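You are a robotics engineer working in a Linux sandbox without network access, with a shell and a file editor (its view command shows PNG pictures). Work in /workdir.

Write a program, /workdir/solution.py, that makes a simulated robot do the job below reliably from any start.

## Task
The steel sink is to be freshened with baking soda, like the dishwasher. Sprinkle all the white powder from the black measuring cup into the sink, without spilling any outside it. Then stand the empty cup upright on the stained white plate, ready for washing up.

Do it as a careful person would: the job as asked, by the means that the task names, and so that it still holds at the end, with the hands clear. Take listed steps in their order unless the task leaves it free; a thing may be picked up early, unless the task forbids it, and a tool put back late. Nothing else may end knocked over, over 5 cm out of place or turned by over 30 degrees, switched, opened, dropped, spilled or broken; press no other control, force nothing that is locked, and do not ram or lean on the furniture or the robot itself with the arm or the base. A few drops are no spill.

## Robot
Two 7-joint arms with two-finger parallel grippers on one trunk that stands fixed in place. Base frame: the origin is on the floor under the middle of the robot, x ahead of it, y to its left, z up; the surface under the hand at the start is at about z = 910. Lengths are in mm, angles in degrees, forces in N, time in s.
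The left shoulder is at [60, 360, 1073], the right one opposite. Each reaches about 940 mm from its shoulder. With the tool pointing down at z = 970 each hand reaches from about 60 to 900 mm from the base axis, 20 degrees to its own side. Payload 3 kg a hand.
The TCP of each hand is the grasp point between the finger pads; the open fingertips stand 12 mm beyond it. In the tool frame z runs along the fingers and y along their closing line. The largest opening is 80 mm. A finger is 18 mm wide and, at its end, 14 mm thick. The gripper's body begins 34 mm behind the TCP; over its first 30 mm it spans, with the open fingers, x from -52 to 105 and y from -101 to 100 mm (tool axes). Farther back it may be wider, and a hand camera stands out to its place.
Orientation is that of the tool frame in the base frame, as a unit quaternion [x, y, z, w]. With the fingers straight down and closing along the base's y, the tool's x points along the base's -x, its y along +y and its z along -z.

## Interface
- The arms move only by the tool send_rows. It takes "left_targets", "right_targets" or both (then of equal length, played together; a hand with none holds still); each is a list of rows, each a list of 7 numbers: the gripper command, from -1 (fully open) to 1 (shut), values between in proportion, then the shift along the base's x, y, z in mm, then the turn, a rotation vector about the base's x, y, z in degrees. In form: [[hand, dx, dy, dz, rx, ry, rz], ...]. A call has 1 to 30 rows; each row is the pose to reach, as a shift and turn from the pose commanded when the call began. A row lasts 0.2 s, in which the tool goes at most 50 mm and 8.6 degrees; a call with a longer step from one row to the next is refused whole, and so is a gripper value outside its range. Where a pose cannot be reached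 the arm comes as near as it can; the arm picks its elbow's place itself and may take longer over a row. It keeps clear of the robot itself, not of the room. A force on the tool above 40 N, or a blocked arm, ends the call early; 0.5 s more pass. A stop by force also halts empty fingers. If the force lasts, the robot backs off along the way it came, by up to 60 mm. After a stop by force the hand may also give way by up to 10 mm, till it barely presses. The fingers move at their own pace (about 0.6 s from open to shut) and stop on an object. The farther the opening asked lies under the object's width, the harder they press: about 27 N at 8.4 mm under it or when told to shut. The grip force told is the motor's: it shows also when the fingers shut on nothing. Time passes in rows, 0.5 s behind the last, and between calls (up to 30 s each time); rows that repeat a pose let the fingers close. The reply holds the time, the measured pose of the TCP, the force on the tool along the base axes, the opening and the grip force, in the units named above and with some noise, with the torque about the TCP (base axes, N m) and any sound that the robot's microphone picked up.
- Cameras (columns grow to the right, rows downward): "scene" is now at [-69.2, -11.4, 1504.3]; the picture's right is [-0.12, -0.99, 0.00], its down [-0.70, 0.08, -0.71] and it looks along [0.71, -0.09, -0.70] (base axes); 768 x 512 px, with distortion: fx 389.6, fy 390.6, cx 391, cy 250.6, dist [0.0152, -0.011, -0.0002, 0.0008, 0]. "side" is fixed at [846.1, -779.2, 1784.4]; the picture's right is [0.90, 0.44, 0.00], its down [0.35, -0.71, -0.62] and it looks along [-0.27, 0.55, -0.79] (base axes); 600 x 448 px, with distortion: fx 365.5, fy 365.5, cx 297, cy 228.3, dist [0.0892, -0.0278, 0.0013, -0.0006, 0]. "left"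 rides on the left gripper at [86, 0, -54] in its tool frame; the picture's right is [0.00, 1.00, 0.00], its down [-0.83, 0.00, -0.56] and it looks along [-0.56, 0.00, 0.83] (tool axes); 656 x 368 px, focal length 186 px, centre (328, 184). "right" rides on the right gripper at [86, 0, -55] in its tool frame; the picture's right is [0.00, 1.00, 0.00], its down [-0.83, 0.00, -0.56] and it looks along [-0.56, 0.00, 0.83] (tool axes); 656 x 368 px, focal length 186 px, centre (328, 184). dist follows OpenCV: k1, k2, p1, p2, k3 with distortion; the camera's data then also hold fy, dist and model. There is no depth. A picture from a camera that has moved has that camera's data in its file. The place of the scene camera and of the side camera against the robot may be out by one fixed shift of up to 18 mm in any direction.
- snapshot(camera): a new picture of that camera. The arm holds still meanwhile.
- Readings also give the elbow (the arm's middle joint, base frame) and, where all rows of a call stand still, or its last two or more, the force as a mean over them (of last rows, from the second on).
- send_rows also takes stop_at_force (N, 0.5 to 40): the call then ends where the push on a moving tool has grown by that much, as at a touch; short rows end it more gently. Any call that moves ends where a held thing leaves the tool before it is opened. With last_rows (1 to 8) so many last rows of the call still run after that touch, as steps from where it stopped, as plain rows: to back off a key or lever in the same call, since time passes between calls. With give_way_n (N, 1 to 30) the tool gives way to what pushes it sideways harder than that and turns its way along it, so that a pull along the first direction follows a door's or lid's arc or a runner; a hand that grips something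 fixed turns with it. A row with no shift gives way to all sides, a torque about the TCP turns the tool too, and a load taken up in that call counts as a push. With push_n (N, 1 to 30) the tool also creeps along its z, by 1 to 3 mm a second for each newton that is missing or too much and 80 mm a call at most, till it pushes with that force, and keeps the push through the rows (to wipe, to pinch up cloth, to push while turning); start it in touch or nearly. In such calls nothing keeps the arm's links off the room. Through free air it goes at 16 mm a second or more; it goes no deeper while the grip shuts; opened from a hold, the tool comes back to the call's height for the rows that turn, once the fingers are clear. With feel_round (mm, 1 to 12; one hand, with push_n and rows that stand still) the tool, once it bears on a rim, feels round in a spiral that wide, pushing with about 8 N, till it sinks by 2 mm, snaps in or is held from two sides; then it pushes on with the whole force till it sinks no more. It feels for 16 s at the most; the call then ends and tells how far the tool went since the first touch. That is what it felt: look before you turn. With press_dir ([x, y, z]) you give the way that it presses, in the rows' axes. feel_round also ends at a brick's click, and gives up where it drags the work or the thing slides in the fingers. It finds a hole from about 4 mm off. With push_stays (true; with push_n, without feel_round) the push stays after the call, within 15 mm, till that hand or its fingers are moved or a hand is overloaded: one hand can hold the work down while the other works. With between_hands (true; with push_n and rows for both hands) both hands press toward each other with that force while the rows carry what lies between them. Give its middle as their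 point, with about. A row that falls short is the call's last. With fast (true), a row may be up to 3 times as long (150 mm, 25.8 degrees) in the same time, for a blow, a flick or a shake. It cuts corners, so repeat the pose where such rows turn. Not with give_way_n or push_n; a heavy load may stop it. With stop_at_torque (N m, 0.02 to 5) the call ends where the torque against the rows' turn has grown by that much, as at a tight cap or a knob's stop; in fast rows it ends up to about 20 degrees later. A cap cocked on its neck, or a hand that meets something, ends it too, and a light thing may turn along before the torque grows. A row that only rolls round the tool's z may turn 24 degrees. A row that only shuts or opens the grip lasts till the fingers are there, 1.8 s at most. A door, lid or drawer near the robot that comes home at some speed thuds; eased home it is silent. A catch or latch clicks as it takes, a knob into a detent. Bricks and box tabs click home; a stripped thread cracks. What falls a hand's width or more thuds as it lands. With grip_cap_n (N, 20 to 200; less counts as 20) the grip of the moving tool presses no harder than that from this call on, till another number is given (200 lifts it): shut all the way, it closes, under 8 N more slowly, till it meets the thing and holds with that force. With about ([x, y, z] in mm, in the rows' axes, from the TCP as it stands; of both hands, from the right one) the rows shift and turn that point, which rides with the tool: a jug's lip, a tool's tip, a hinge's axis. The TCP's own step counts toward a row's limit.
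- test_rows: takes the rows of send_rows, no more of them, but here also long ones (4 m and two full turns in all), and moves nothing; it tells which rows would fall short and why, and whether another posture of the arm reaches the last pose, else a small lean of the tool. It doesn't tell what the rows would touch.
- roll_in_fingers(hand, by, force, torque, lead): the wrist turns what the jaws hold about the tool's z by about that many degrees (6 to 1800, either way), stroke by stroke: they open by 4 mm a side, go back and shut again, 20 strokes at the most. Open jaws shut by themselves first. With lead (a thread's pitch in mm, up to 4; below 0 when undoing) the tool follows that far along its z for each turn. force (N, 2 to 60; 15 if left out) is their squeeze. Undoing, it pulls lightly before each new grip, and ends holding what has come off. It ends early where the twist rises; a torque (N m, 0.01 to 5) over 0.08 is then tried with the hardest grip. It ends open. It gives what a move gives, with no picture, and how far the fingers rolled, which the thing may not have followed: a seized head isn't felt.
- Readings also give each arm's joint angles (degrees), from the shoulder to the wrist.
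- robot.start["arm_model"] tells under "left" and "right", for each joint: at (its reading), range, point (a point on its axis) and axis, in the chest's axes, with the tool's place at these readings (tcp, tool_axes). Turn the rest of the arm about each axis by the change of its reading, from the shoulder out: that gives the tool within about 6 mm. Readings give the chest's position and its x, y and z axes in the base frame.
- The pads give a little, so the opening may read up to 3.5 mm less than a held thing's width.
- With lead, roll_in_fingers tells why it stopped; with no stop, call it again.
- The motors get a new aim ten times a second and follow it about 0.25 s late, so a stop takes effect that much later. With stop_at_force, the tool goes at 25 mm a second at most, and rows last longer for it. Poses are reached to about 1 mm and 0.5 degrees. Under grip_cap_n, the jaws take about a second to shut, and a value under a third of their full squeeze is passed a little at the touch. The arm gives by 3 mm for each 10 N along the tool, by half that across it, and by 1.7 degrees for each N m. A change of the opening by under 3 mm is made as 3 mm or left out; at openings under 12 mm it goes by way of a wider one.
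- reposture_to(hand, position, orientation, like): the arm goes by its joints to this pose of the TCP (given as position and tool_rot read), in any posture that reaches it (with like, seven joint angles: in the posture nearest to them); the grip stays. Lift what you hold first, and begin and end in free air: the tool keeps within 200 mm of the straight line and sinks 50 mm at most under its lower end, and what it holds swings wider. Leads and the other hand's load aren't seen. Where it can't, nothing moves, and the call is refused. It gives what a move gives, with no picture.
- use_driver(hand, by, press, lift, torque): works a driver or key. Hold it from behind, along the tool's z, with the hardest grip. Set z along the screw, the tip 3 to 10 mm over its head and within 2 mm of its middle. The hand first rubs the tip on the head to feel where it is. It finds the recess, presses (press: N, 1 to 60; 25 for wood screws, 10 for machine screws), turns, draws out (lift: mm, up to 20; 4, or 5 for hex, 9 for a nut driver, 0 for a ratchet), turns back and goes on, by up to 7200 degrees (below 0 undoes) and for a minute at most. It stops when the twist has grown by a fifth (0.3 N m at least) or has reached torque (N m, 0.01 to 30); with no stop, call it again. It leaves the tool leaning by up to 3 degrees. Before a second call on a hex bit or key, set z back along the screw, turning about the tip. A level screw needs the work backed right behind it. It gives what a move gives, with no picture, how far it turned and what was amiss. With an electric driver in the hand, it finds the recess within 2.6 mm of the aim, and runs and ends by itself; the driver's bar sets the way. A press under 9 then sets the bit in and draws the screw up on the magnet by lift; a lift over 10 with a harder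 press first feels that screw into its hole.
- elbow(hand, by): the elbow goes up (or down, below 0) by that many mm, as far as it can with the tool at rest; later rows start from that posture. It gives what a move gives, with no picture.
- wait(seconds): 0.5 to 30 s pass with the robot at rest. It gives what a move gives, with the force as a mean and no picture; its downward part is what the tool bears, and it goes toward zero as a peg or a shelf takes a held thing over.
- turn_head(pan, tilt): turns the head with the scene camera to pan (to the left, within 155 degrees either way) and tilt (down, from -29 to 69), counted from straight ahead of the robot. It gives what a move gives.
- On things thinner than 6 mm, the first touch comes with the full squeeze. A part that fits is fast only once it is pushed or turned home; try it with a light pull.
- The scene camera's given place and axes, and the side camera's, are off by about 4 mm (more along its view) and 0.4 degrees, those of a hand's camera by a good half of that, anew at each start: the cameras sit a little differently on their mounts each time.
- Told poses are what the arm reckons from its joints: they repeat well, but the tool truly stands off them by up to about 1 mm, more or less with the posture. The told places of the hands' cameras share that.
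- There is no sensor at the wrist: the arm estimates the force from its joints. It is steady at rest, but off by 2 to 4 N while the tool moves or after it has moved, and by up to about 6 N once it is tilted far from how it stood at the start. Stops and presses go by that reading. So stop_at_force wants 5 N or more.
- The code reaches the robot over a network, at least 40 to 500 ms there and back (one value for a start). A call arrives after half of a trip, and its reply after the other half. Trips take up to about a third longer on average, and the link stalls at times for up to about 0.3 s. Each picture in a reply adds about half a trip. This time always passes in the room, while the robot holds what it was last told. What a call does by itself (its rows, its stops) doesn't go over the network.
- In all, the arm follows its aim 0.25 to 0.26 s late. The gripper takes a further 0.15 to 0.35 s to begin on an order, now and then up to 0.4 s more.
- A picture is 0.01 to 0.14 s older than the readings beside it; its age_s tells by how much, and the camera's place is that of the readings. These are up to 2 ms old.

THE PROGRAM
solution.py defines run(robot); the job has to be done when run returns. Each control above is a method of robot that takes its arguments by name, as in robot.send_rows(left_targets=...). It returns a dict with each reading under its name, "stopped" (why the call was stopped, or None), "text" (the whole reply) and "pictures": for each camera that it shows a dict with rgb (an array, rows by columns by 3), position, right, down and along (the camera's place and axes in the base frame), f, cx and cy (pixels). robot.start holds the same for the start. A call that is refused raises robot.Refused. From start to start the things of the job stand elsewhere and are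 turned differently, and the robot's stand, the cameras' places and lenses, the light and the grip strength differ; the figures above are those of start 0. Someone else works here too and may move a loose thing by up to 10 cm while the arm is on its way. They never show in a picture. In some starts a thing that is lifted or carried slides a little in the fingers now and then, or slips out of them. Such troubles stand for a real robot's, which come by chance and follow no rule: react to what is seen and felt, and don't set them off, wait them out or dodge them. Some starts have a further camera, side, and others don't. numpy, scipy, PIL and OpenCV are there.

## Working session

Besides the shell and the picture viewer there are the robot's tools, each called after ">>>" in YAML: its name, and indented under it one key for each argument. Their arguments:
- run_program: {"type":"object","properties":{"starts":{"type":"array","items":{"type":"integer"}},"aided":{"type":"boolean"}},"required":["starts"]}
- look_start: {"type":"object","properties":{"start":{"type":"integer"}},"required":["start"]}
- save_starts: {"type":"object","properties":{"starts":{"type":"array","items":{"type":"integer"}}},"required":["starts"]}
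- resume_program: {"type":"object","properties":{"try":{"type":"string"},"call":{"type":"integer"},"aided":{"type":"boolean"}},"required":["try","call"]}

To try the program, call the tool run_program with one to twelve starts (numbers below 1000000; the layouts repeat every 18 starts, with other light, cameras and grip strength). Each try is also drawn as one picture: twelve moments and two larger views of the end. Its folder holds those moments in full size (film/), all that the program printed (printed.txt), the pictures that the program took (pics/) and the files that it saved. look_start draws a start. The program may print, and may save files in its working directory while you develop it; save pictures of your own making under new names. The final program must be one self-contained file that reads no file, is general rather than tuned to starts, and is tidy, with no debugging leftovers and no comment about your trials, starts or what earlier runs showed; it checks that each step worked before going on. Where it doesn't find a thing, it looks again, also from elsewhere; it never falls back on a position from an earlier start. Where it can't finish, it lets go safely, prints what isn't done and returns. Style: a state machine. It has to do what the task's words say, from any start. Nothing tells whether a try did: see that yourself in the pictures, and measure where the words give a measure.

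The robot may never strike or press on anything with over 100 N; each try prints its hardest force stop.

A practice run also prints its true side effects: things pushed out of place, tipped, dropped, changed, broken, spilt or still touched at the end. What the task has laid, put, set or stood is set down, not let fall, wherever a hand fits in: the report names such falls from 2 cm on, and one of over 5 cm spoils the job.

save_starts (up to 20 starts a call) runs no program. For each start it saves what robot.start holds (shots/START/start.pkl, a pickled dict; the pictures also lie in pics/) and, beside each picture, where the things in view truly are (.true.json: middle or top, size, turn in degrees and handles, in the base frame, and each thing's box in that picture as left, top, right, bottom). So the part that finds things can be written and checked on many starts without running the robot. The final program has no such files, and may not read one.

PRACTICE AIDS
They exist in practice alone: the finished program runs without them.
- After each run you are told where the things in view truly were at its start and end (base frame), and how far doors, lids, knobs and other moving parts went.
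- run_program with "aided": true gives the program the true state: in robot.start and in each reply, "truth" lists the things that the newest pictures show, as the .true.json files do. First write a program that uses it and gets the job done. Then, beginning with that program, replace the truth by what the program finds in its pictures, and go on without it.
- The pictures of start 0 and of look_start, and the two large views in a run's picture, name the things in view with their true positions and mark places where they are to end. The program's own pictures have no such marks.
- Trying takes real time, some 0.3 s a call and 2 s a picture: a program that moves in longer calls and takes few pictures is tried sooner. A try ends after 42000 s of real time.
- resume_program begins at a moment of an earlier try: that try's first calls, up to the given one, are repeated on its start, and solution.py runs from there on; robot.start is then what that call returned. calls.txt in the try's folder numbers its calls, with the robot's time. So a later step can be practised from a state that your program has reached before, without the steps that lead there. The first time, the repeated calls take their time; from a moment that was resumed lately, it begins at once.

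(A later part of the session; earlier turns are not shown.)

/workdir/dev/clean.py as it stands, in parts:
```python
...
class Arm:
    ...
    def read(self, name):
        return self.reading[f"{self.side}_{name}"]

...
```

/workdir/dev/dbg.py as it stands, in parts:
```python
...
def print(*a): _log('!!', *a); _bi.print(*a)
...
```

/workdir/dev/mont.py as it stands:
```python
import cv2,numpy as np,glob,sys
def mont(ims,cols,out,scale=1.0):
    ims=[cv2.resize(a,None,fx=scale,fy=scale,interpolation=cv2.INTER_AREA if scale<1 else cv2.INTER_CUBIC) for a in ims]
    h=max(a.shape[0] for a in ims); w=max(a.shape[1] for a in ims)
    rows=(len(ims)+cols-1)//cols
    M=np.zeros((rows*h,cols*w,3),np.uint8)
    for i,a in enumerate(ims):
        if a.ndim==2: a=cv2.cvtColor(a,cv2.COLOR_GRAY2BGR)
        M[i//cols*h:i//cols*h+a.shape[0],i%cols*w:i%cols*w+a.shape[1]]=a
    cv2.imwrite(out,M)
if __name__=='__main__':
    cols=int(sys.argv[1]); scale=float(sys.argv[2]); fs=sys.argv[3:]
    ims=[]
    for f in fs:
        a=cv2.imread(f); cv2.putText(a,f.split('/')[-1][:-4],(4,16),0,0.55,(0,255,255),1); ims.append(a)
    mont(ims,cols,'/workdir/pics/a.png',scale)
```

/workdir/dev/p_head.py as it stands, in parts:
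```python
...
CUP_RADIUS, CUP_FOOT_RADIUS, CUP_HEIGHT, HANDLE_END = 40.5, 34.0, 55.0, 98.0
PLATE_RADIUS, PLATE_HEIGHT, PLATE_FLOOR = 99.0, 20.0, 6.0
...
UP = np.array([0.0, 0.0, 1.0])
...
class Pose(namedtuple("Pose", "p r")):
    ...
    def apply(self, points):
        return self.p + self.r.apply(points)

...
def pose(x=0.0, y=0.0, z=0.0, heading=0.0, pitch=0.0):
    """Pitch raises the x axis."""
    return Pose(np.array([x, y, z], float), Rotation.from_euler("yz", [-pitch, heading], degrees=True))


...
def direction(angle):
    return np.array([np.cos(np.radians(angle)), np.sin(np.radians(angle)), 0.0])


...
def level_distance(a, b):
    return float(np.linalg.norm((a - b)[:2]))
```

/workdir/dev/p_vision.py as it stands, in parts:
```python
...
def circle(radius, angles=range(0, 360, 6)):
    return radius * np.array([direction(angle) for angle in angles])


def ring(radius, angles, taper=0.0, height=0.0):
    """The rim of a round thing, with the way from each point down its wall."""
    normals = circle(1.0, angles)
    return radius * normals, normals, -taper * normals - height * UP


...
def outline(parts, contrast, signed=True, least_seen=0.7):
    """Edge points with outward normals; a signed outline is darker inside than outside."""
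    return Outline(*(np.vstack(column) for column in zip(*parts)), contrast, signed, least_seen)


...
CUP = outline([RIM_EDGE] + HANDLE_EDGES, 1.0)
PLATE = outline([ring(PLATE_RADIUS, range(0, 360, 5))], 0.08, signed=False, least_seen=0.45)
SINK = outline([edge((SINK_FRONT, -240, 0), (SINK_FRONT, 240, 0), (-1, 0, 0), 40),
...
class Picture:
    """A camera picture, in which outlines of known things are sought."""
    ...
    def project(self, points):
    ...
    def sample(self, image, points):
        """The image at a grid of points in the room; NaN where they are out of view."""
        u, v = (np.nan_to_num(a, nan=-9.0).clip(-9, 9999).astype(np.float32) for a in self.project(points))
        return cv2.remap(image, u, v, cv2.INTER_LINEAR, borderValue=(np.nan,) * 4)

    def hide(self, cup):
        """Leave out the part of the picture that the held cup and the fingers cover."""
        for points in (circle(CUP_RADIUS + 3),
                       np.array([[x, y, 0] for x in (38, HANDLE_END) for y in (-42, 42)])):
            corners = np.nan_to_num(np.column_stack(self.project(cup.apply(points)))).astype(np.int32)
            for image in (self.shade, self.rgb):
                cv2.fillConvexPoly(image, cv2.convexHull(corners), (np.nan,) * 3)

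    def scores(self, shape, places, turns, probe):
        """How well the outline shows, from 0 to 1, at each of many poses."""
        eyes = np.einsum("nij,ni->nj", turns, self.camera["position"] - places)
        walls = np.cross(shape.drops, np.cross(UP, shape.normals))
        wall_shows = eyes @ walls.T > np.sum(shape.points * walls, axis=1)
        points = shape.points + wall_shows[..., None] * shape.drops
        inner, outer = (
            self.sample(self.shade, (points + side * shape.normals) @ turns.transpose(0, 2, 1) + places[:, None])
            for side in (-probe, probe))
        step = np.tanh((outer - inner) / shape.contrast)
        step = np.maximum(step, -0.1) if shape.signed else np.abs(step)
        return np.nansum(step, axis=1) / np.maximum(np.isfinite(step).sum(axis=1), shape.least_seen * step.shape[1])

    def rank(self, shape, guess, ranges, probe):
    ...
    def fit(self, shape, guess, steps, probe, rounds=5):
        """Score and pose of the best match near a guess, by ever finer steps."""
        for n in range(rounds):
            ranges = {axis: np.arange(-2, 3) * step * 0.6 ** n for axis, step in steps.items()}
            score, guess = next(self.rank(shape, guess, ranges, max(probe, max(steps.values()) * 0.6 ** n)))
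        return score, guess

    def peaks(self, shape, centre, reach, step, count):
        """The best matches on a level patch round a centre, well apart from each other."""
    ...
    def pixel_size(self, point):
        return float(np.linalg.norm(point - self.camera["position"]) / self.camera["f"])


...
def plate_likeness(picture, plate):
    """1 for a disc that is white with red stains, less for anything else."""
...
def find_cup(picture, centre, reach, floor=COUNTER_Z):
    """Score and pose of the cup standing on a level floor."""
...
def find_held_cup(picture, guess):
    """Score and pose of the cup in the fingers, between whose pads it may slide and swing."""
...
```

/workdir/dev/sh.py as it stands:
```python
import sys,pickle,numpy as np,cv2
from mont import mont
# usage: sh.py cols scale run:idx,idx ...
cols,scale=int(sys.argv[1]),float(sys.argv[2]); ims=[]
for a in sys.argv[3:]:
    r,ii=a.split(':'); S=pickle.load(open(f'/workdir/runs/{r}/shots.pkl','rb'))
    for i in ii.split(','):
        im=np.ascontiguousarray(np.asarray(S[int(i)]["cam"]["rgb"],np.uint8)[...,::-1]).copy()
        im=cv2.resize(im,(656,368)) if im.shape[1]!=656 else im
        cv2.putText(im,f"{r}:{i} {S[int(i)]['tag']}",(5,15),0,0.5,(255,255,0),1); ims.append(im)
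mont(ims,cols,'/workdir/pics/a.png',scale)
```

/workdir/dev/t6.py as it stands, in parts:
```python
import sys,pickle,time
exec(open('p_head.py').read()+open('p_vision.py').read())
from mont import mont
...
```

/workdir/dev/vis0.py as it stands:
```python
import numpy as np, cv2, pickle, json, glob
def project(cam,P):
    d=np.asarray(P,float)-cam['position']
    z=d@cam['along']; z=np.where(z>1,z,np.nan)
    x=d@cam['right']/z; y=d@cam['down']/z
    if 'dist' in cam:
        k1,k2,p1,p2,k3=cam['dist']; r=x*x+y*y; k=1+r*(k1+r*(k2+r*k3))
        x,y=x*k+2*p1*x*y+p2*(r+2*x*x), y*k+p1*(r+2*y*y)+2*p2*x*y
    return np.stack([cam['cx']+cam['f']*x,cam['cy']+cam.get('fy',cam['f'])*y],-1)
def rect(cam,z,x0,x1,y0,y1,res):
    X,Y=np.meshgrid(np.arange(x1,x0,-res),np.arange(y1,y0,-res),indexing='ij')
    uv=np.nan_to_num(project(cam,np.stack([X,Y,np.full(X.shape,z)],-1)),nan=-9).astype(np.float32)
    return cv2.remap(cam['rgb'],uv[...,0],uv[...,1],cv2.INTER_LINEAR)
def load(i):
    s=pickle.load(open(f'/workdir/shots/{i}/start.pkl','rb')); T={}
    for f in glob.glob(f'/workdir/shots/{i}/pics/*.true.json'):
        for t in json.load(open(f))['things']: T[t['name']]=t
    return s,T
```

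```bash
cd /workdir/runs && for r in 007_start0 007_start3; do grep -n -m1 -A52 'STATE carry_to_plate' $r/log.txt | cut -c1-165; echo; done
```

```text
63:STATE carry_to_plate 
64-  send_rows t62.6 [497, -80, 1001] j [46, -4, -10, 137, -28, 39, -103] ez 1393 F [3.8, -0.2, 0.0] w 22.8 26.9 
65-  send_rows t65.6 [544, -341, 1002] j [41, -16, -41, 150, -23, 24, -163] ez 1393 F [2.2, 0.3, 0.2] w 22.8 26.7 
66-  shot 13 right  TRUE c[574, -340, 981] yaw-178 t0 inhand [-14, 0, -9]
67-    find_held_cup 0.73 [599, -339, 1010] h-178 t0 inhand [-16, 1, -12]
68-    find_plate 0.83 [622, -487, 930] h0 t0 
69-  send_rows t68.5 [583, -448, 1001] j [30, -4, -38, 138, -27, 32, -122] ez 1392 F [0.2, -1.5, 0.7] w 22.8 27.3 
70-STATE stand_on_plate 
71-  shot 14 right  TRUE c[605, -470, 981] yaw135 t1 inhand [-12, 0, -8]
72-    find_held_cup 0.73 [623, -488, 1010] h135 t0 inhand [-16, 1, -12]
73-  send_rows t70.3 [583, -447, 981] j [30, -1, -38, 139, -27, 29, -121] ez 1389 F [3.1, -1.3, 2.3] w 22.8 27.4 
74-  shot 15 right  TRUE c[604, -469, 960] yaw135 t1 inhand [-13, 1, -9]
75-    find_held_cup 0.70 [622, -487, 990] h135 t0 inhand [-17, 0, -12]
76-    ring 0.90 [624, -481, 930] [625.0, -485.0, 920.0]
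77-  send_rows t71.6 [583, -447, 974] j [29, 0, -38, 140, -27, 27, -120] ez 1390 F [1.8, 0.9, 1.4] w 22.8 27.4 
78-  send_rows t73.2 [583, -447, 964] j [29, 1, -38, 140, -27, 26, -120] ez 1387 F [0.8, 0.9, 2.3] w 22.8 27.0 stopped in row 5 (right hand): the force on the tool c
79-  send_rows t75.2 [583, -447, 964] j [29, 1, -38, 140, -26, 25, -120] ez 1387 F [2.1, 1.3, 1.3] w 57.6 0.1 
80-  send_rows t77.2 [582, -447, 1130] j [29, -16, -33, 128, -27, 52, -124] ez 1395 F [2.7, -1.3, 0.3] w 57.6 0.0 
81-STATE inspect 
82-  send_rows t78.8 [622, -487, 1129] j [27, 4, -41, 106, 3, 71, -132] ez 1384 F [0.8, -0.6, 2.3] w 57.6 0.0 
83-  shot 16 right  TRUE c[604, -469, 944] yaw135 t0
84-    find_plate 0.42 [683, -538, 930] h0 t0 
85-    find_cup 0.67 [621, -482, 965] h135 t0 
86-    find_cup 0.67 [621, -482, 971] h135 t0 
87-STATE survey 
88-  send_rows t84.5 [520, -120, 1300] j [37, -5, -9, 91, -1, 94, 28] ez 1395 F [1.8, 0.8, 0.7] w 57.6 0.1 
89-  shot 17 right  TRUE c[604, -469, 944] yaw135 t0
90-    find_cup 0.57 [630, -492, 965] h134 t0 
91-    find_plate 0.04 [641, -460, 930] h0 t0 
92-    find_sink 0.69 [698, 241, 910] h0 t0 
93-  shot 18 scene  TRUE c[604, -469, 944] yaw135 t0
94-    find_plate 0.60 [693, -703, 930] h0 t0 
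95-STATE inspect 
96-  send_rows t90.0 [630, -492, 1130] j [20, 5, -35, 104, 3, 72, -15] ez 1380 F [1.2, 0.3, 1.1] w 57.6 0.0 
97-  shot 19 right  TRUE c[604, -469, 944] yaw135 t0
98-    find_plate 0.46 [726, -738, 930] h0 t0 
99-    find_cup 0.61 [628, -486, 965] h136 t0 
100-STATE grasp 
101-  send_rows t93.6 [605, -465, 1130] j [21, -1, -28, 111, -13, 71, -84] ez 1390 F [3.3, 1.3, 0.2] w 57.6 0.0 
102-  send_rows t96.6 [589, -448, 1004] j [26, -3, -34, 137, -26, 32, -124] ez 1392 F [0.1, -1.3, -0.1] w 57.6 0.1 
103-  shot 20 right  TRUE c[604, -469, 944] yaw135 t0
104-    find_cup 0.68 [622, -488, 965] h134 t0 
105-  send_rows t98.3 [584, -447, 977] j [26, -1, -34, 139, -27, 28, -120] ez 1390 F [1.9, 0.8, 2.1] w 57.6 0.1 
106-  shot 21 right  TRUE c[604, -469, 944] yaw135 t0
107-    find_cup 0.66 [623, -489, 965] h134 t0 
108-  send_rows t99.6 [584, -450, 976] j [25, 0, -34, 139, -27, 28, -120] ez 1389 F [1.2, -1.3, 3.6] w 57.6 0.0 
109-  send_rows t101.2 [584, -450, 958] j [25, 2, -34, 140, -27, 24, -120] ez 1386 F [1.4, -0.7, 2.1] w 57.6 0.0 
110-  send_rows t103.6 [584, -450, 958] j [25, 2, -34, 140, -27, 24, -120] ez 1386 F [1.3, -0.7, 2.2] w 0.0 21.1 
111-  send_rows t105.8 [584, -450, 958] j [25, 2, -34, 140, -27, 24, -120] ez 1386 F [1.3, -0.7, 1.9] w 58.2 0.0 
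112-!! grasp: the fingers did not close on the handle
113-STATE recover 
114-  send_rows t108.0 [584, -450, 1130] j [25, -15, -30, 128, -26, 52, -125] ez 1397 F [1.4, -0.4, 1.3] w 58.2 0.1 
115-  send_rows t109.6 [584, -450, 1131] j [25, -15, -30, 128, -26, 52, -125] ez 1397 F [0.6, 0.1, 0.7] w 58.2 0.0 

92:STATE carry_to_plate 
93-  send_rows t92.9 [450, -34, 1003] j [76, -6, -32, 137, -31, 43, -94] ez 1394 F [-1.5, 1.4, 0.3] w 22.7 25.0 
94-  send_rows t95.7 [480, -271, 1003] j [63, -35, -56, 156, -53, 36, -140] ez 1358 F [-0.6, 2.8, -0.1] w 22.7 25.3 
95-  shot 18 right  TRUE c[510, -266, 982] yaw-171 t1 inhand [-13, 0, -9]
96-    find_held_cup 0.74 [536, -262, 1009] h-172 t1 inhand [-17, -1, -10]
97-    find_plate 0.87 [555, -409, 930] h0 t0 
98-  send_rows t100.2 [522, -364, 1003] j [51, -19, -47, 146, -46, 45, -91] ez 1390 F [-0.6, 2.0, 0.8] w 22.7 25.8 
99-STATE stand_on_plate 
100-  shot 19 right  TRUE c[541, -387, 982] yaw127 t0 inhand [-13, -1, -9]
101-    find_held_cup 0.72 [556, -408, 1010] h127 t0 inhand [-17, -2, -10]
102-  send_rows t102.0 [521, -366, 983] j [51, -16, -49, 147, -46, 42, -91] ez 1392 F [-0.1, 2.3, 2.4] w 22.7 25.2 
103-  shot 20 right  TRUE c[539, -390, 963] yaw127 t1 inhand [-13, -1, -9]
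104-    find_held_cup 0.71 [555, -411, 990] h126 t0 inhand [-17, -1, -10]
105-    ring 0.95 [558, -407, 930] [559.0, -408.0, 920.0]
106-  send_rows t103.4 [521, -365, 977] j [51, -15, -49, 148, -46, 39, -90] ez 1392 F [0.3, 1.7, 2.4] w 22.7 25.4 
107-  send_rows t105.1 [521, -365, 964] j [51, -13, -50, 148, -46, 37, -90] ez 1392 F [0.1, 2.2, 2.1] w 22.7 24.6 stopped in row 5 (right hand): the force on the too
108-  send_rows t107.1 [521, -365, 964] j [51, -13, -50, 148, -46, 37, -90] ez 1392 F [-0.1, 2.1, 2.3] w 57.7 0.0 
109-  send_rows t109.1 [521, -366, 1130] j [49, -30, -38, 136, -41, 66, -97] ez 1378 F [0.7, 2.1, -0.1] w 57.7 0.0 
110-STATE inspect 
111-  send_rows t110.7 [555, -410, 1130] j [57, -21, -56, 122, -18, 71, -116] ez 1384 F [-0.4, 2.0, -0.3] w 57.7 0.1 
112-  shot 21 right  TRUE c[540, -390, 944] yaw127 t0
113-    find_plate 0.35 [623, -456, 930] h0 t0 
114-    find_cup 0.65 [552, -408, 965] h126 t0 
115-    find_cup 0.65 [553, -408, 971] h126 t0 
116-STATE survey 
117-  send_rows t116.5 [520, -120, 1300] j [50, -6, -20, 91, -2, 94, 30] ez 1395 F [-0.3, 1.4, -0.8] w 57.7 0.1 
118-  shot 22 right  TRUE c[540, -390, 944] yaw127 t0
119-    find_plate 0.00 [561, -410, 930] h0 t0 
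120-    find_cup 0.65 [560, -417, 965] h126 t0 
121-    find_sink 0.73 [653, 287, 910] h0 t0 
122-  shot 23 scene  TRUE c[540, -390, 944] yaw127 t0
123-    find_plate 0.61 [644, -664, 930] h0 t0 
124-STATE inspect 
125-  send_rows t122.1 [559, -418, 1130] j [40, -14, -43, 121, -10, 70, 1] ez 1394 F [-0.8, 1.3, -0.4] w 57.7 0.1 
126-  shot 24 right  TRUE c[540, -390, 944] yaw127 t0
127-    find_plate 0.22 [517, -716, 930] h0 t0 
128-    find_cup 0.63 [560, -413, 965] h127 t0 
129-STATE grasp 
130-  send_rows t125.7 [540, -388, 1130] j [49, -17, -43, 122, -24, 76, -62] ez 1392 F [0.2, 2.1, 0.9] w 57.7 0.0 
131-  send_rows t128.7 [526, -370, 1003] j [54, -19, -51, 145, -46, 46, -91] ez 1389 F [-0.1, 1.7, 2.5] w 57.7 0.0 
132-  shot 25 right  TRUE c[540, -390, 944] yaw127 t0
133-    find_cup 0.80 [555, -410, 965] h126 t0 
134-  send_rows t130.4 [523, -366, 978] j [54, -16, -52, 147, -46, 41, -89] ez 1391 F [-0.6, 1.0, 0.1] w 57.7 0.0 
135-  shot 26 right  TRUE c[540, -390, 944] yaw127 t0
136-    find_cup 0.76 [554, -410, 965] h126 t0 
137-  send_rows t131.8 [522, -365, 976] j [54, -15, -51, 147, -47, 41, -88] ez 1391 F [-0.3, 1.5, 0.4] w 57.7 0.1 
138-  send_rows t133.4 [523, -365, 958] j [54, -12, -53, 148, -46, 37, -87] ez 1393 F [0.7, 1.2, 0.6] w 57.7 0.0 
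139-  send_rows t135.6 [523, -365, 957] j [54, -12, -53, 148, -46, 37, -87] ez 1393 F [0.6, 1.2, 0.6] w 0.0 19.9 
140-  send_rows t137.8 [523, -365, 957] j [54, -12, -53, 148, -46, 37, -87] ez 1393 F [0.6, 1.1, 0.6] w 57.8 0.1 
141-!! grasp: the fingers did not close on the handle
142-STATE recover 
143-  send_rows t140.0 [522, -365, 1130] j [53, -31, -41, 135, -42, 68, -94] ez 1376 F [0.4, 1.8, 0.1] w 57.8 0.1 
144-  send_rows t141.6 [522, -365, 1130] j [53, -31, -41, 135, -42, 67, -94] ez 1376 F [0.4, 2.0, 0.3] w 57.8 0.1 
```

```bash
cd /workdir/dev && grep -n -E 'ring|stand_on_plate:' ../runs/007_start{1,2,11,12}/log.txt | grep -v STATE | cut -c1-120; grep -n -B8 -m2 'stand_on_plate:' ../runs/007_start11/log.txt | cut -c1-150; python3 sh.py 2 1 007_start0:15,16,17,18 007_start3:20,21,22,23
```

```text
../runs/007_start1/log.txt:128:    ring 0.59 [485, -433, 930] [488.0, -431.0, 920.0]
../runs/007_start1/log.txt:169:    ring 0.61 [486, -434, 930] [488.0, -431.0, 920.0]
../runs/007_start2/log.txt:97:    ring 0.90 [556, -412, 930] [556.0, -410.0, 920.0]
../runs/007_start11/log.txt:99:    ring 0.84 [453, -364, 930] [453.0, -363.0, 920.0]
../runs/007_start11/log.txt:153:    ring 0.84 [453, -365, 930] [453.0, -363.0, 920.0]
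../runs/007_start11/log.txt:205:    ring 0.46 [351, -378, 930] [453.0, -363.0, 920.0]
../runs/007_start11/log.txt:207:!! stand_on_plate: the plate is not where it was
../runs/007_start11/log.txt:299:    ring 0.87 [453, -365, 930] [453.0, -363.0, 920.0]
../runs/007_start11/log.txt:352:    ring 0.45 [440, -297, 930] [453.0, -363.0, 920.0]
../runs/007_start11/log.txt:354:!! stand_on_plate: the plate is not where it was
../runs/007_start11/log.txt:368:    ring 0.90 [454, -365, 930] [453.0, -363.0, 920.0]
../runs/007_start12/log.txt:99:    ring 0.76 [531, -427, 930] [533.0, -422.0, 920.0]
../runs/007_start12/log.txt:140:    ring 0.82 [532, -424, 930] [533.0, -422.0, 920.0]
199-STATE stand_on_plate 
200-  shot 35 right  TRUE c[337, -345, 980] yaw111 t2 inhand [-18, 1, -11]
201-    find_held_cup 0.60 [347, -374, 1009] h111 t0 inhand [-18, 2, -12]
202-  send_rows t182.7 [330, -321, 982] j [43, -52, -28, 172, -44, 66, -63] ez 1326 F [-1.0, -0.8, -1.2] w 23.2 42.9 
203-  shot 36 right  TRUE c[339, -344, 961] yaw111 t2 inhand [-18, 0, -11]
204-    find_held_cup 0.60 [348, -374, 990] h111 t1 inhand [-17, 2, -12]
205-    ring 0.46 [351, -378, 930] [453.0, -363.0, 920.0]
206-  send_rows t184.4 [330, -321, 1002] j [44, -54, -26, 170, -42, 70, -64] ez 1319 F [-1.7, -0.7, -2.3] w 23.2 43.4 
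207:!! stand_on_plate: the plate is not where it was
--
346-STATE stand_on_plate 
347-  shot 60 right  TRUE c[428, -264, 981] yaw112 t3 inhand [-18, 1, -11]
348-    find_held_cup 0.74 [437, -293, 1010] h112 t0 inhand [-19, 3, -11]
349-  send_rows t298.7 [419, -244, 982] j [60, -26, -36, 154, -39, 57, -58] ez 1387 F [-0.8, -0.8, -1.0] w 23.2 43.5 
350-  shot 61 right  TRUE c[427, -266, 960] yaw112 t3 inhand [-19, 1, -11]
351-    find_held_cup 0.74 [437, -295, 990] h111 t0 inhand [-19, 3, -11]
352-    ring 0.45 [440, -297, 930] [453.0, -363.0, 920.0]
353-  send_rows t300.4 [419, -243, 1002] j [60, -28, -34, 152, -38, 61, -59] ez 1383 F [-1.4, -0.1, -3.3] w 23.2 42.9 
354:!! stand_on_plate: the plate is not where it was
```

View /workdir/pics/a.png

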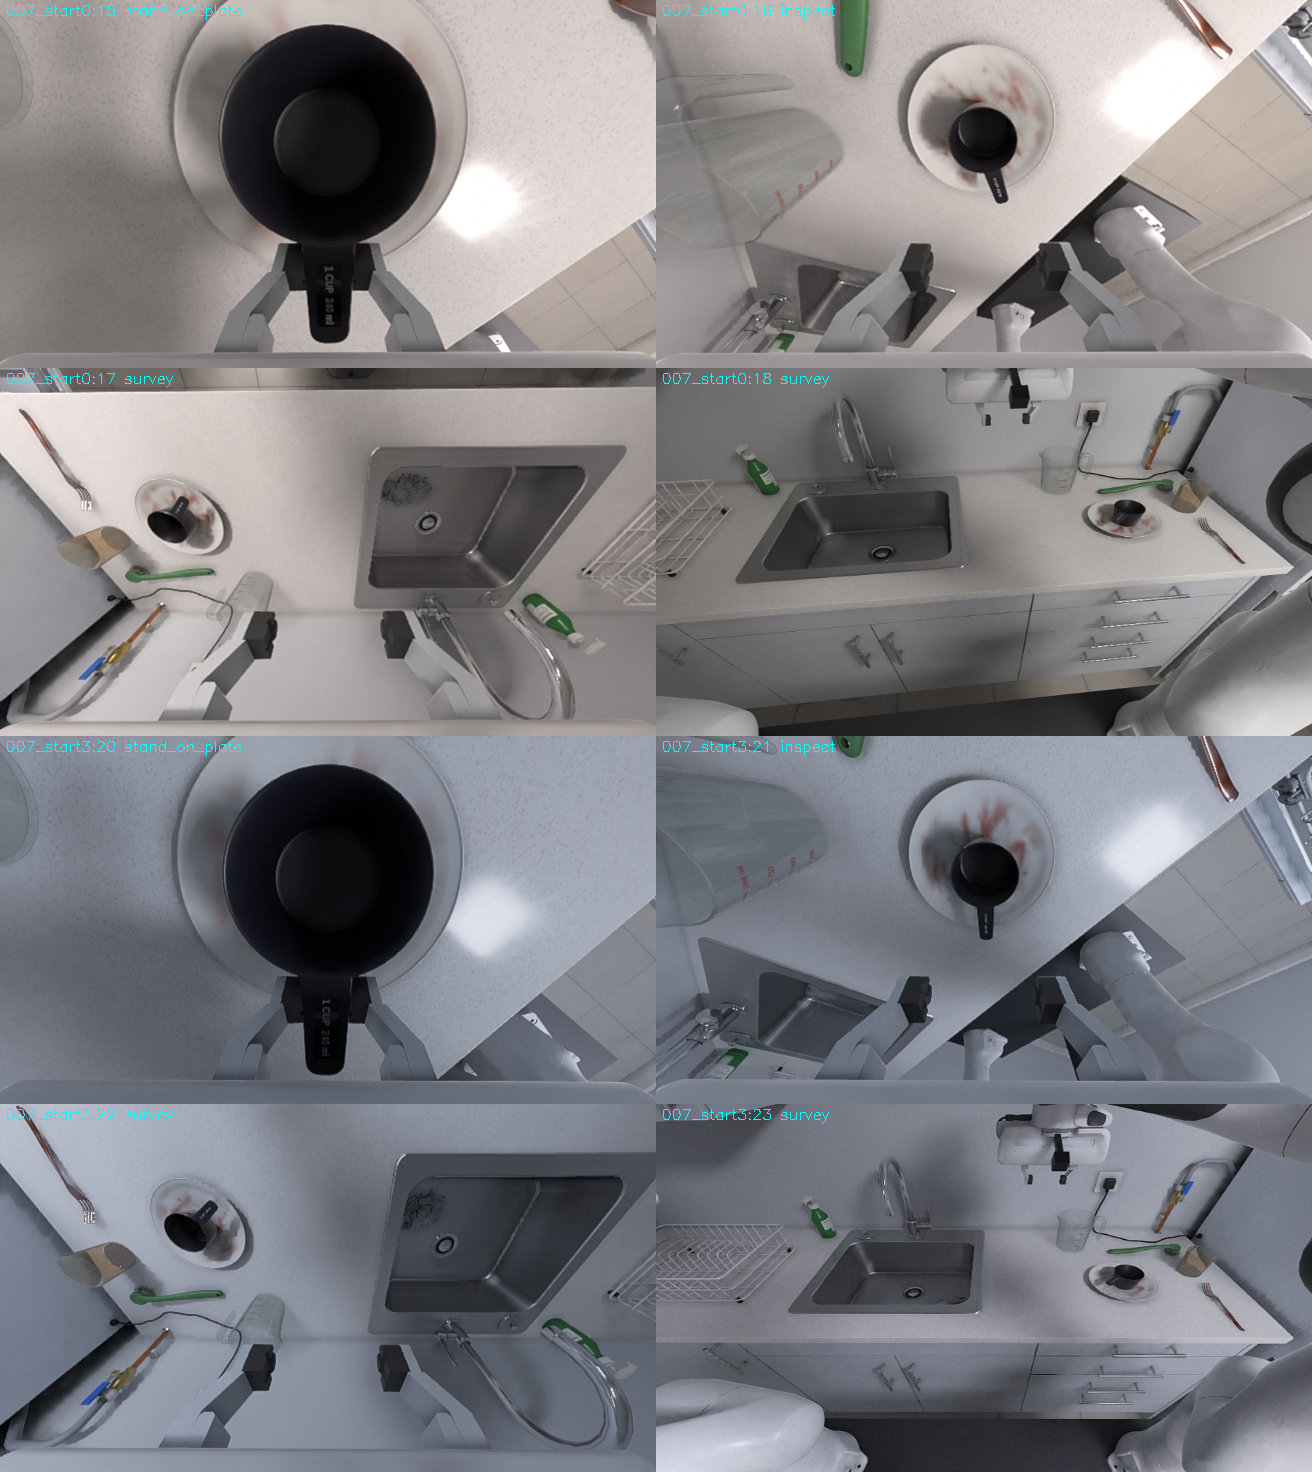

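```bash
cd /workdir/dev && python3 - <<'E'
s=open('p_vision.py').read()
s=s.replace('''        step = np.tanh((outer - inner) / shape.contrast)
        step = np.maximum(step, -0.1) if shape.signed else np.abs(step)
        return np.nansum(step, axis=1) / np.maximum(np.isfinite(step).sum(axis=1), shape.least_seen * step.shape[1])
''','''        seen = np.isfinite(outer - inner)
        step = np.nan_to_num(np.tanh((outer - inner) / shape.contrast))
        step = np.maximum(step, -0.1) if shape.signed else np.abs(cv2.blur(step, (ARC, 1)))
        return step.sum(axis=1) / np.maximum(seen.sum(axis=1), shape.least_seen * seen.shape[1])
''')
s=s.replace("PLATE = outline([ring(PLATE_RADIUS, range(0, 360, 5))]","ARC = 7\nPLATE = outline([ring(PLATE_RADIUS, range(0, 360, 4))]")
old=s[s.index('    def hide(self, cup):'):s.index('    def scores(')]
new='''    def hide(self, cup):
        """Leave out the part of the picture that the cup and fingers on its handle cover."""
        body = np.vstack([circle(CUP_RADIUS + 3), circle(CUP_FOOT_RADIUS + 3) - CUP_HEIGHT * UP])
        handle = np.array([[x, y, 0] for x in (38, HANDLE_END + 3) for y in (-20, 20)])
        for points in (body, handle):
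            corners = np.nan_to_num(np.column_stack(self.project(cup.apply(points)))).astype(np.int32)
            for image in (self.shade, self.rgb):
                cv2.fillConvexPoly(image, cv2.convexHull(corners), (np.nan,) * 3)

'''
s=s.replace(old,new)
open('p_vision.py','w').write(s)
E
cat > mkset.py <<'E'
import pickle,glob,numpy as np
from vis0 import load
D=[]
for i in range(18):
    s,T=load(i)
    for c in ('right','scene'): D.append(dict(id=f's{i}{c}',tag='survey',cam=s['pictures'][c],truth=T,holding=False,name=c))
for r in sorted(glob.glob('/workdir/runs/00[67]_*')):
    S=pickle.load(open(r+'/shots.pkl','rb')); seen=set()
    for i,s in enumerate(S):
        if s['tag'] not in ('survey','inspect','carry_to_plate','stand_on_plate'): continue
        cup=s['truth']['measuring cup']
        key=(s['tag'],s['name'],tuple((s['p']/25).round()),tuple((np.array(cup['centre'])/30).round()))
        if key in seen: continue
        seen.add(key); s['id']=r.split('/')[-1].replace('start','')+':%d'%i; D.append(s)
print(len(D)); pickle.dump(D,open('/tmp/set.pkl','wb'))
E
python3 mkset.py
cat > t8.py <<'E'
import sys,pickle,time
exec(open('p_head.py').read()+open('p_vision.py').read())
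D=pickle.load(open('/tmp/set.pkl','rb')); part=int(sys.argv[1]); out=[]
for s in D[part::2]:
    P=Picture(s['cam']); cup=s['truth']['measuring cup']; cc=np.array(cup['centre'])-29.5*direction(cup['yaw'])+27*UP
    pl=np.array(s['truth']['used side plate']['centre'],float); pl[2]=930
    if cup['tilt']>8: continue
    C=pose(*cc,cup['yaw'])
    C=find_held_cup(P,C)[1] if s['holding'] else find_cup(P,cc,(30,30),cc[2]-55)[1]
    P.hide(C)
    vis=np.isfinite(P.sample(P.shade,(pl+PLATE.points)[None])).mean()
    centre,reach=((650,-300),(350,500)) if s['tag']=='survey' else (pl[:2]+[11,-23],(130,130))
    c=[]
    for g in P.peaks(PLATE,(*centre,930),reach,4,12):
        sc,p=P.fit(PLATE,g,{"x":2,"y":2},max(1.5,P.pixel_size(g.p)))
        spots=np.array([circle(r) for r in range(10,91,5)])-8*UP
        c.append(dict(err=level_distance(p.p,pl),sc=sc,col=P.sample(P.rgb,spots+p.p),vis=np.isfinite(P.sample(P.shade,(p.p+PLATE.points)[None])).mean(),like=plate_likeness(P,p),p=p.p))
    out.append(dict(id=s['id'],tag=s['tag'],name=s['name'],vis=vis,c=c,on=level_distance(cc,pl)))
pickle.dump(out,open(f'/tmp/o{part}.pkl','wb'))
E
cat > t9.py <<'E'
import pickle,numpy as np,collections
O=pickle.load(open('/tmp/o0.pkl','rb'))+pickle.load(open('/tmp/o1.pkl','rb'))
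G=collections.defaultdict(list)
for o in O:
    tol=30 if o['name']=='scene' else 12
    t=[c for c in o['c'] if c['err']<tol]; f=[c for c in o['c'] if c['err']>=tol]
    b=max(t,key=lambda c:c['sc']) if t else dict(sc=0,like=0)
    G[o['tag'],o['name'],'on' if o['on']<110 else 'off'].append((o['id'],o['vis'],b['sc'],b['like'],max([c['sc'] for c in f]),max([c['sc']*c['like'] for c in f])))
for k,v in G.items():
    a=np.array([x[1:] for x in v]); m=a[:,0]>0.45
    print(k,len(v),m.sum(),'true edge',np.percentile(a[m,1],[0,10,50]).round(2),'true like',np.percentile(a[m,2],[0,10,50]).round(2),'false edge',np.percentile(a[:,3],[50,90,100]).round(2),'false tot',np.percentile(a[:,4],[50,90,100]).round(2))
    for x in v:
        if x[1]>0.45 and x[2]*x[3]<max(0.42,x[5]+0.05): print('    ',x[0],np.round(x[1:],2))
E
time (python3 t8.py 0 & python3 t8.py 1; wait); python3 t9.py
```

```text
167
('survey', 'right', 'off') 32 32 true edge [0.68 0.72 0.76] true like [1. 1. 1.] false edge [0.59 0.62 0.68] false tot [0.58 0.62 0.68]
('carry_to_plate', 'right', 'off') 23 8 true edge [0.55 0.6  0.8 ] true like [1. 1. 1.] false edge [0.36 0.42 0.46] false tot [0.28 0.39 0.46]
('inspect', 'right', 'off') 28 17 true edge [0.73 0.77 0.83] true like [1. 1. 1.] false edge [0.56 0.7  0.77] false tot [0.54 0.7  0.77]
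('stand_on_plate', 'right', 'on') 16 12 true edge [0.62 0.64 0.74] true like [0. 0. 0.] false edge [0.4  0.43 0.45] false tot [0.09 0.41 0.44]
     007_0:14 [0.69 0.66 0.   0.4  0.2 ]
     007_1:22 [0.58 0.71 0.   0.42 0.  ]
     007_11:18 [0.69 0.75 0.   0.38 0.  ]
     007_2:17 [0.86 0.73 0.   0.37 0.  ]
     007_3:20 [0.69 0.87 0.   0.41 0.08]
     007_0:15 [0.68 0.79 0.   0.38 0.1 ]
     007_1:23 [0.7  0.64 0.   0.45 0.  ]
     007_11:17 [0.59 0.93 0.   0.43 0.  ]
     007_2:18 [0.78 0.77 0.   0.37 0.05]
     007_3:19 [0.76 0.82 0.   0.38 0.  ]
('inspect', 'right', 'on') 28 28 true edge [0.53 0.57 0.75] true like [0.38 0.65 0.92] false edge [0.41 0.6  0.66] false tot [0.38 0.51 0.61]
     007_0:22 [0.82 0.76 0.38 0.64 0.34]
     007_1:49 [0.92 0.6  0.7  0.56 0.38]
('survey', 'scene', 'on') 5 5 true edge [0.72 0.72 0.73] true like [1. 1. 1.] false edge [0.67 0.69 0.7 ] false tot [0.67 0.69 0.69]
     007_0:18 [0.97 0.72 1.   0.7  0.69]
     007_3:23 [0.93 0.73 1.   0.69 0.69]
('survey', 'right', 'on') 6 6 true edge [0.74 0.75 0.77] true like [0.69 0.72 0.77] false edge [0.65 0.68 0.71] false tot [0.51 0.54 0.54]
('survey', 'scene', 'off') 18 18 true edge [0.61 0.65 0.7 ] true like [1. 1. 1.] false edge [0.53 0.59 0.59] false tot [0.52 0.59 0.59]
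     s9scene [1.   0.61 1.   0.59 0.59]
('carry_to_plate', 'right', 'on') 1 1 true edge [0.61 0.61 0.61] true like [1. 1. 1.] false edge [0.31 0.31 0.31] false tot [0.31 0.31 0.31]
real	1m22.756s
user	2m31.061s
sys	0m9.657s
```

```bash
cd /workdir/dev && cat > t9.py <<'E'
import pickle,numpy as np,collections
O=pickle.load(open('/tmp/o0.pkl','rb'))+pickle.load(open('/tmp/o1.pkl','rb'))
G=collections.defaultdict(list); far=[]
for o in O:
    tol=30 if o['name']=='scene' else 12
    t=[c for c in o['c'] if c['err']<tol]; n=[c for c in o['c'] if 200>c['err']>=tol]; f=[c for c in o['c'] if c['err']>=200]
    b=max(t,key=lambda c:c['sc']) if t else dict(sc=0,like=0)
    G[o['tag'],o['name'],'on' if o['on']<110 else 'off'].append((o['id'],o['vis'],b['sc'],b['like'],max([0]+[c['sc']*c['like'] for c in n]),max([0]+[c['sc']*c['like'] for c in f])))
    for c in n+f:
        if c['sc']*c['like']>0.5: far.append((o['id'],int(c['err']),round(c['sc'],2),round(c['like'],2),round(c['vis'],2),c['p'][:2].astype(int).tolist()))
for k,v in G.items():
    a=np.array([x[1:] for x in v]); m=a[:,0]>0.45
    print(k,len(v),m.sum(),'true',np.percentile(a[m,1]*a[m,2],[0,10,50]).round(2),'near',np.percentile(a[:,3],[50,90,100]).round(2),'far',np.percentile(a[:,4],[50,90,100]).round(2))
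print(len(far),collections.Counter(min(f[1]//20*20,200) for f in far))
for f in far:
    if f[1]>45: print(f)
E
python3 t9.py | head -50
```

```text
('survey', 'right', 'off') 32 32 true [0.68 0.72 0.76] near [0.58 0.62 0.68] far [0.42 0.49 0.57]
('carry_to_plate', 'right', 'off') 23 8 true [0.55 0.6  0.8 ] near [0.28 0.39 0.46] far [0. 0. 0.]
('inspect', 'right', 'off') 28 17 true [0.73 0.77 0.83] near [0.54 0.7  0.77] far [0. 0. 0.]
('stand_on_plate', 'right', 'on') 16 12 true [0. 0. 0.] near [0.09 0.41 0.44] far [0. 0. 0.]
('inspect', 'right', 'on') 28 28 true [0.29 0.47 0.61] near [0.38 0.51 0.61] far [0. 0. 0.]
('survey', 'scene', 'on') 5 5 true [0.72 0.72 0.73] near [0.67 0.69 0.69] far [0.5  0.52 0.53]
('survey', 'right', 'on') 6 6 true [0.51 0.54 0.63] near [0.51 0.54 0.54] far [0.03 0.26 0.32]
('survey', 'scene', 'off') 18 18 true [0.61 0.65 0.7 ] near [0.   0.58 0.59] far [0.51 0.54 0.59]
('carry_to_plate', 'right', 'on') 1 1 true [0.61 0.61 0.61] near [0.31 0.31 0.31] far [0. 0. 0.]
204 Counter({0: 83, 20: 81, 200: 35, 40: 5})
('s3right', 564, 0.57, 1.0, np.float64(1.0), [1003, -756])
('s3right', 516, 0.55, 1.0, np.float64(1.0), [963, -728])
('s3right', 549, 0.55, 1.0, np.float64(1.0), [992, -745])
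('s3right', 508, 0.54, 1.0, np.float64(1.0), [963, -716])
('s3right', 520, 0.55, 1.0, np.float64(1.0), [967, -731])
('s11right', 590, 0.54, 1.0, np.float64(1.0), [947, -684])
('s11right', 613, 0.54, 1.0, np.float64(1.0), [963, -703])
('s11right', 709, 0.56, 1.0, np.float64(1.0), [1004, -809])
('s11right', 592, 0.53, 1.0, np.float64(1.0), [948, -686])
('s11right', 613, 0.53, 1.0, np.float64(1.0), [961, -707])
('s17right', 593, 0.55, 1.0, np.float64(1.0), [944, -779])
('s17right', 617, 0.53, 1.0, np.float64(1.0), [963, -792])
('007_0:18', 49, 0.54, 1.0, np.float64(0.83), [592, -448])
('007_0:18', 227, 0.52, 1.0, np.float64(1.0), [696, -701])
('s0scene', 227, 0.52, 1.0, np.float64(1.0), [696, -701])
('s1scene', 367, 0.53, 1.0, np.float64(1.0), [712, -721])
('s2scene', 355, 0.53, 1.0, np.float64(0.46), [468, -754])
('s5scene', 238, 0.54, 1.0, np.float64(1.0), [738, -682])
('s5scene', 245, 0.53, 1.0, np.float64(1.0), [760, -679])
('s6scene', 387, 0.51, 1.0, np.float64(1.0), [971, -653])
('s7scene', 321, 0.52, 1.0, np.float64(1.0), [752, -658])
('s8scene', 264, 0.53, 1.0, np.float64(1.0), [710, -667])
('s8scene', 486, 0.51, 1.0, np.float64(1.0), [962, -725])
('s9scene', 538, 0.59, 1.0, np.float64(1.0), [965, -638])
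('s9scene', 322, 0.53, 1.0, np.float64(1.0), [686, -609])
('s9scene', 537, 0.59, 1.0, np.float64(1.0), [964, -637])
('s9scene', 546, 0.52, 1.0, np.float64(1.0), [968, -648])
('s13scene', 253, 0.51, 0.98, np.float64(1.0), [749, -676])
('s13scene', 255, 0.5, 1.0, np.float64(1.0), [746, -679])
('s16scene', 283, 0.54, 1.0, np.float64(1.0), [708, -723])
('s16scene', 502, 0.53, 1.0, np.float64(1.0), [992, -753])
('s16scene', 281, 0.51, 1.0, np.float64(1.0), [689, -731])
('s16scene', 491, 0.53, 1.0, np.float64(1.0), [991, -736])
('s16scene', 507, 0.51, 1.0, np.float64(1.0), [993, -762])
('007_1:33', 367, 0.53, 1.0, np.float64(1.0), [712, -721])
('007_11:67', 364, 0.5, 1.0, np.float64(1.0), [650, -669])
```

```bash
cd /workdir/dev && cat > t10.py <<'E'
import pickle,numpy as np,collections,warnings
warnings.simplefilter('ignore')
O=pickle.load(open('/tmp/o0.pkl','rb'))+pickle.load(open('/tmp/o1.pkl','rb'))
def feats(col):
    L=np.log(col+12); ok=np.isfinite(L).all(-1)
    if ok.sum()<100: return None
    a=L[...,0]-L[...,1]; b=L[...,1]-L[...,2]
    a0=np.nanpercentile(a,25); a=a-a0; b=b-np.nanmedian(b[a<0.04])
    st=(a>0.09)&(np.abs(b)<0.7*a)
    foreign=(a<-0.1)|(np.abs(b)>0.06+0.7*np.maximum(a,0))
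    red=L[...,0]; dark=red<np.nanpercentile(red,80)-0.8
    rough=np.abs(red-np.roll(red,1,1))
    return st.sum()/ok.sum(), foreign.sum()/ok.sum(), dark.sum()/ok.sum(), np.nanmean(rough[-5:]), np.nanmean(rough[-5:]>0.12), st[-3:].sum()/max(1,ok[-3:].sum()), np.nanmedian(b[st]/a[st]), np.nanmean(rough)
G=collections.defaultdict(list)
for o in O:
    if o['tag']=='stand_on_plate': continue
    tol=30 if o['name']=='scene' else 12
    t=[c for c in o['c'] if c['err']<tol]
    if t and o['vis']>0.45: G['true',o['name'],o['on']<110].append(feats(max(t,key=lambda c:c['sc'])['col']))
    for c in o['c']:
        f=feats(c['col'])
        if f and c['sc']>0.42:
            if c['err']>150: G['far',o['name']].append(f)
            elif c['err']>45: G['near',o['name']].append(f)
np.set_printoptions(precision=3,suppress=True,linewidth=150)
print('stain foreign dark rough roughshare outerstain b/a roughall')
for k in sorted(G,key=str):
    print(k,len(G[k])); print(np.nanpercentile(np.array(G[k]),[0,5,50,95,100],axis=0))
E
python3 t10.py
```

```text
stain foreign dark rough roughshare outerstain b/a roughall
('far', 'right') 245
[[ 0.     0.     0.     0.012  0.     0.    -0.364  0.011]
 [ 0.     0.     0.     0.032  0.027  0.     0.027  0.019]
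 [ 0.     0.065  0.029  0.073  0.18   0.     0.478  0.048]
 [ 0.06   0.403  0.413  0.135  0.336  0.056  0.62   0.088]
 [ 0.103  1.     0.552  0.164  0.397  0.144  0.698  0.096]]
('far', 'scene') 154
[[0.    0.    0.    0.028 0.06  0.    0.036 0.013]
 [0.    0.    0.004 0.06  0.139 0.    0.181 0.037]
 [0.    0.218 0.019 0.079 0.207 0.    0.625 0.05 ]
 [0.035 0.43  0.106 0.153 0.349 0.052 0.678 0.089]
 [0.064 0.451 0.312 0.19  0.42  0.148 0.699 0.117]]
('near', 'right') 30
[[0.    0.    0.    0.021 0.003 0.    0.152 0.012]
 [0.    0.    0.    0.026 0.007 0.    0.162 0.015]
 [0.013 0.007 0.003 0.05  0.047 0.043 0.22  0.024]
 [0.139 0.071 0.044 0.078 0.138 0.213 0.265 0.046]
 [0.158 0.082 0.084 0.124 0.147 0.25  0.283 0.082]]
('near', 'scene') 5
[[0.    0.    0.003 0.043 0.067 0.    0.185 0.026]
 [0.    0.001 0.004 0.045 0.071 0.    0.186 0.027]
 [0.005 0.016 0.019 0.061 0.117 0.028 0.198 0.047]
 [0.131 0.758 0.043 0.083 0.17  0.073 0.212 0.05 ]
 [0.149 0.921 0.047 0.086 0.17  0.083 0.213 0.051]]
('true', 'right', False) 57
[[0.136 0.    0.    0.015 0.    0.    0.153 0.017]
 [0.147 0.    0.    0.016 0.    0.    0.16  0.018]
 [0.164 0.    0.    0.018 0.    0.006 0.221 0.02 ]
 [0.192 0.    0.    0.022 0.01  0.019 0.246 0.023]
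 [0.211 0.    0.003 0.026 0.023 0.028 0.287 0.024]]
('true', 'right', True) 35
[[0.078 0.    0.    0.022 0.    0.    0.131 0.028]
 [0.083 0.    0.    0.028 0.01  0.004 0.136 0.029]
 [0.134 0.    0.023 0.038 0.05  0.019 0.205 0.04 ]
 [0.206 0.    0.066 0.048 0.091 0.037 0.23  0.052]
 [0.21  0.    0.094 0.048 0.103 0.05  0.238 0.053]]
('true', 'scene', False) 18
[[0.114 0.    0.    0.015 0.    0.    0.155 0.016]
 [0.125 0.    0.    0.016 0.    0.    0.155 0.016]
 [0.139 0.    0.    0.018 0.003 0.    0.217 0.019]
 [0.155 0.    0.    0.022 0.014 0.    0.279 0.021]
 [0.167 0.    0.    0.022 0.017 0.    0.287 0.022]]
('true', 'scene', True) 5
[[0.09  0.    0.    0.036 0.05  0.    0.118 0.037]
 [0.09  0.    0.    0.037 0.05  0.    0.121 0.037]
 [0.127 0.    0.    0.041 0.05  0.    0.199 0.04 ]
 [0.153 0.    0.    0.044 0.073 0.    0.213 0.045]
 [0.155 0.    0.    0.044 0.077 0.    0.214 0.045]]
```

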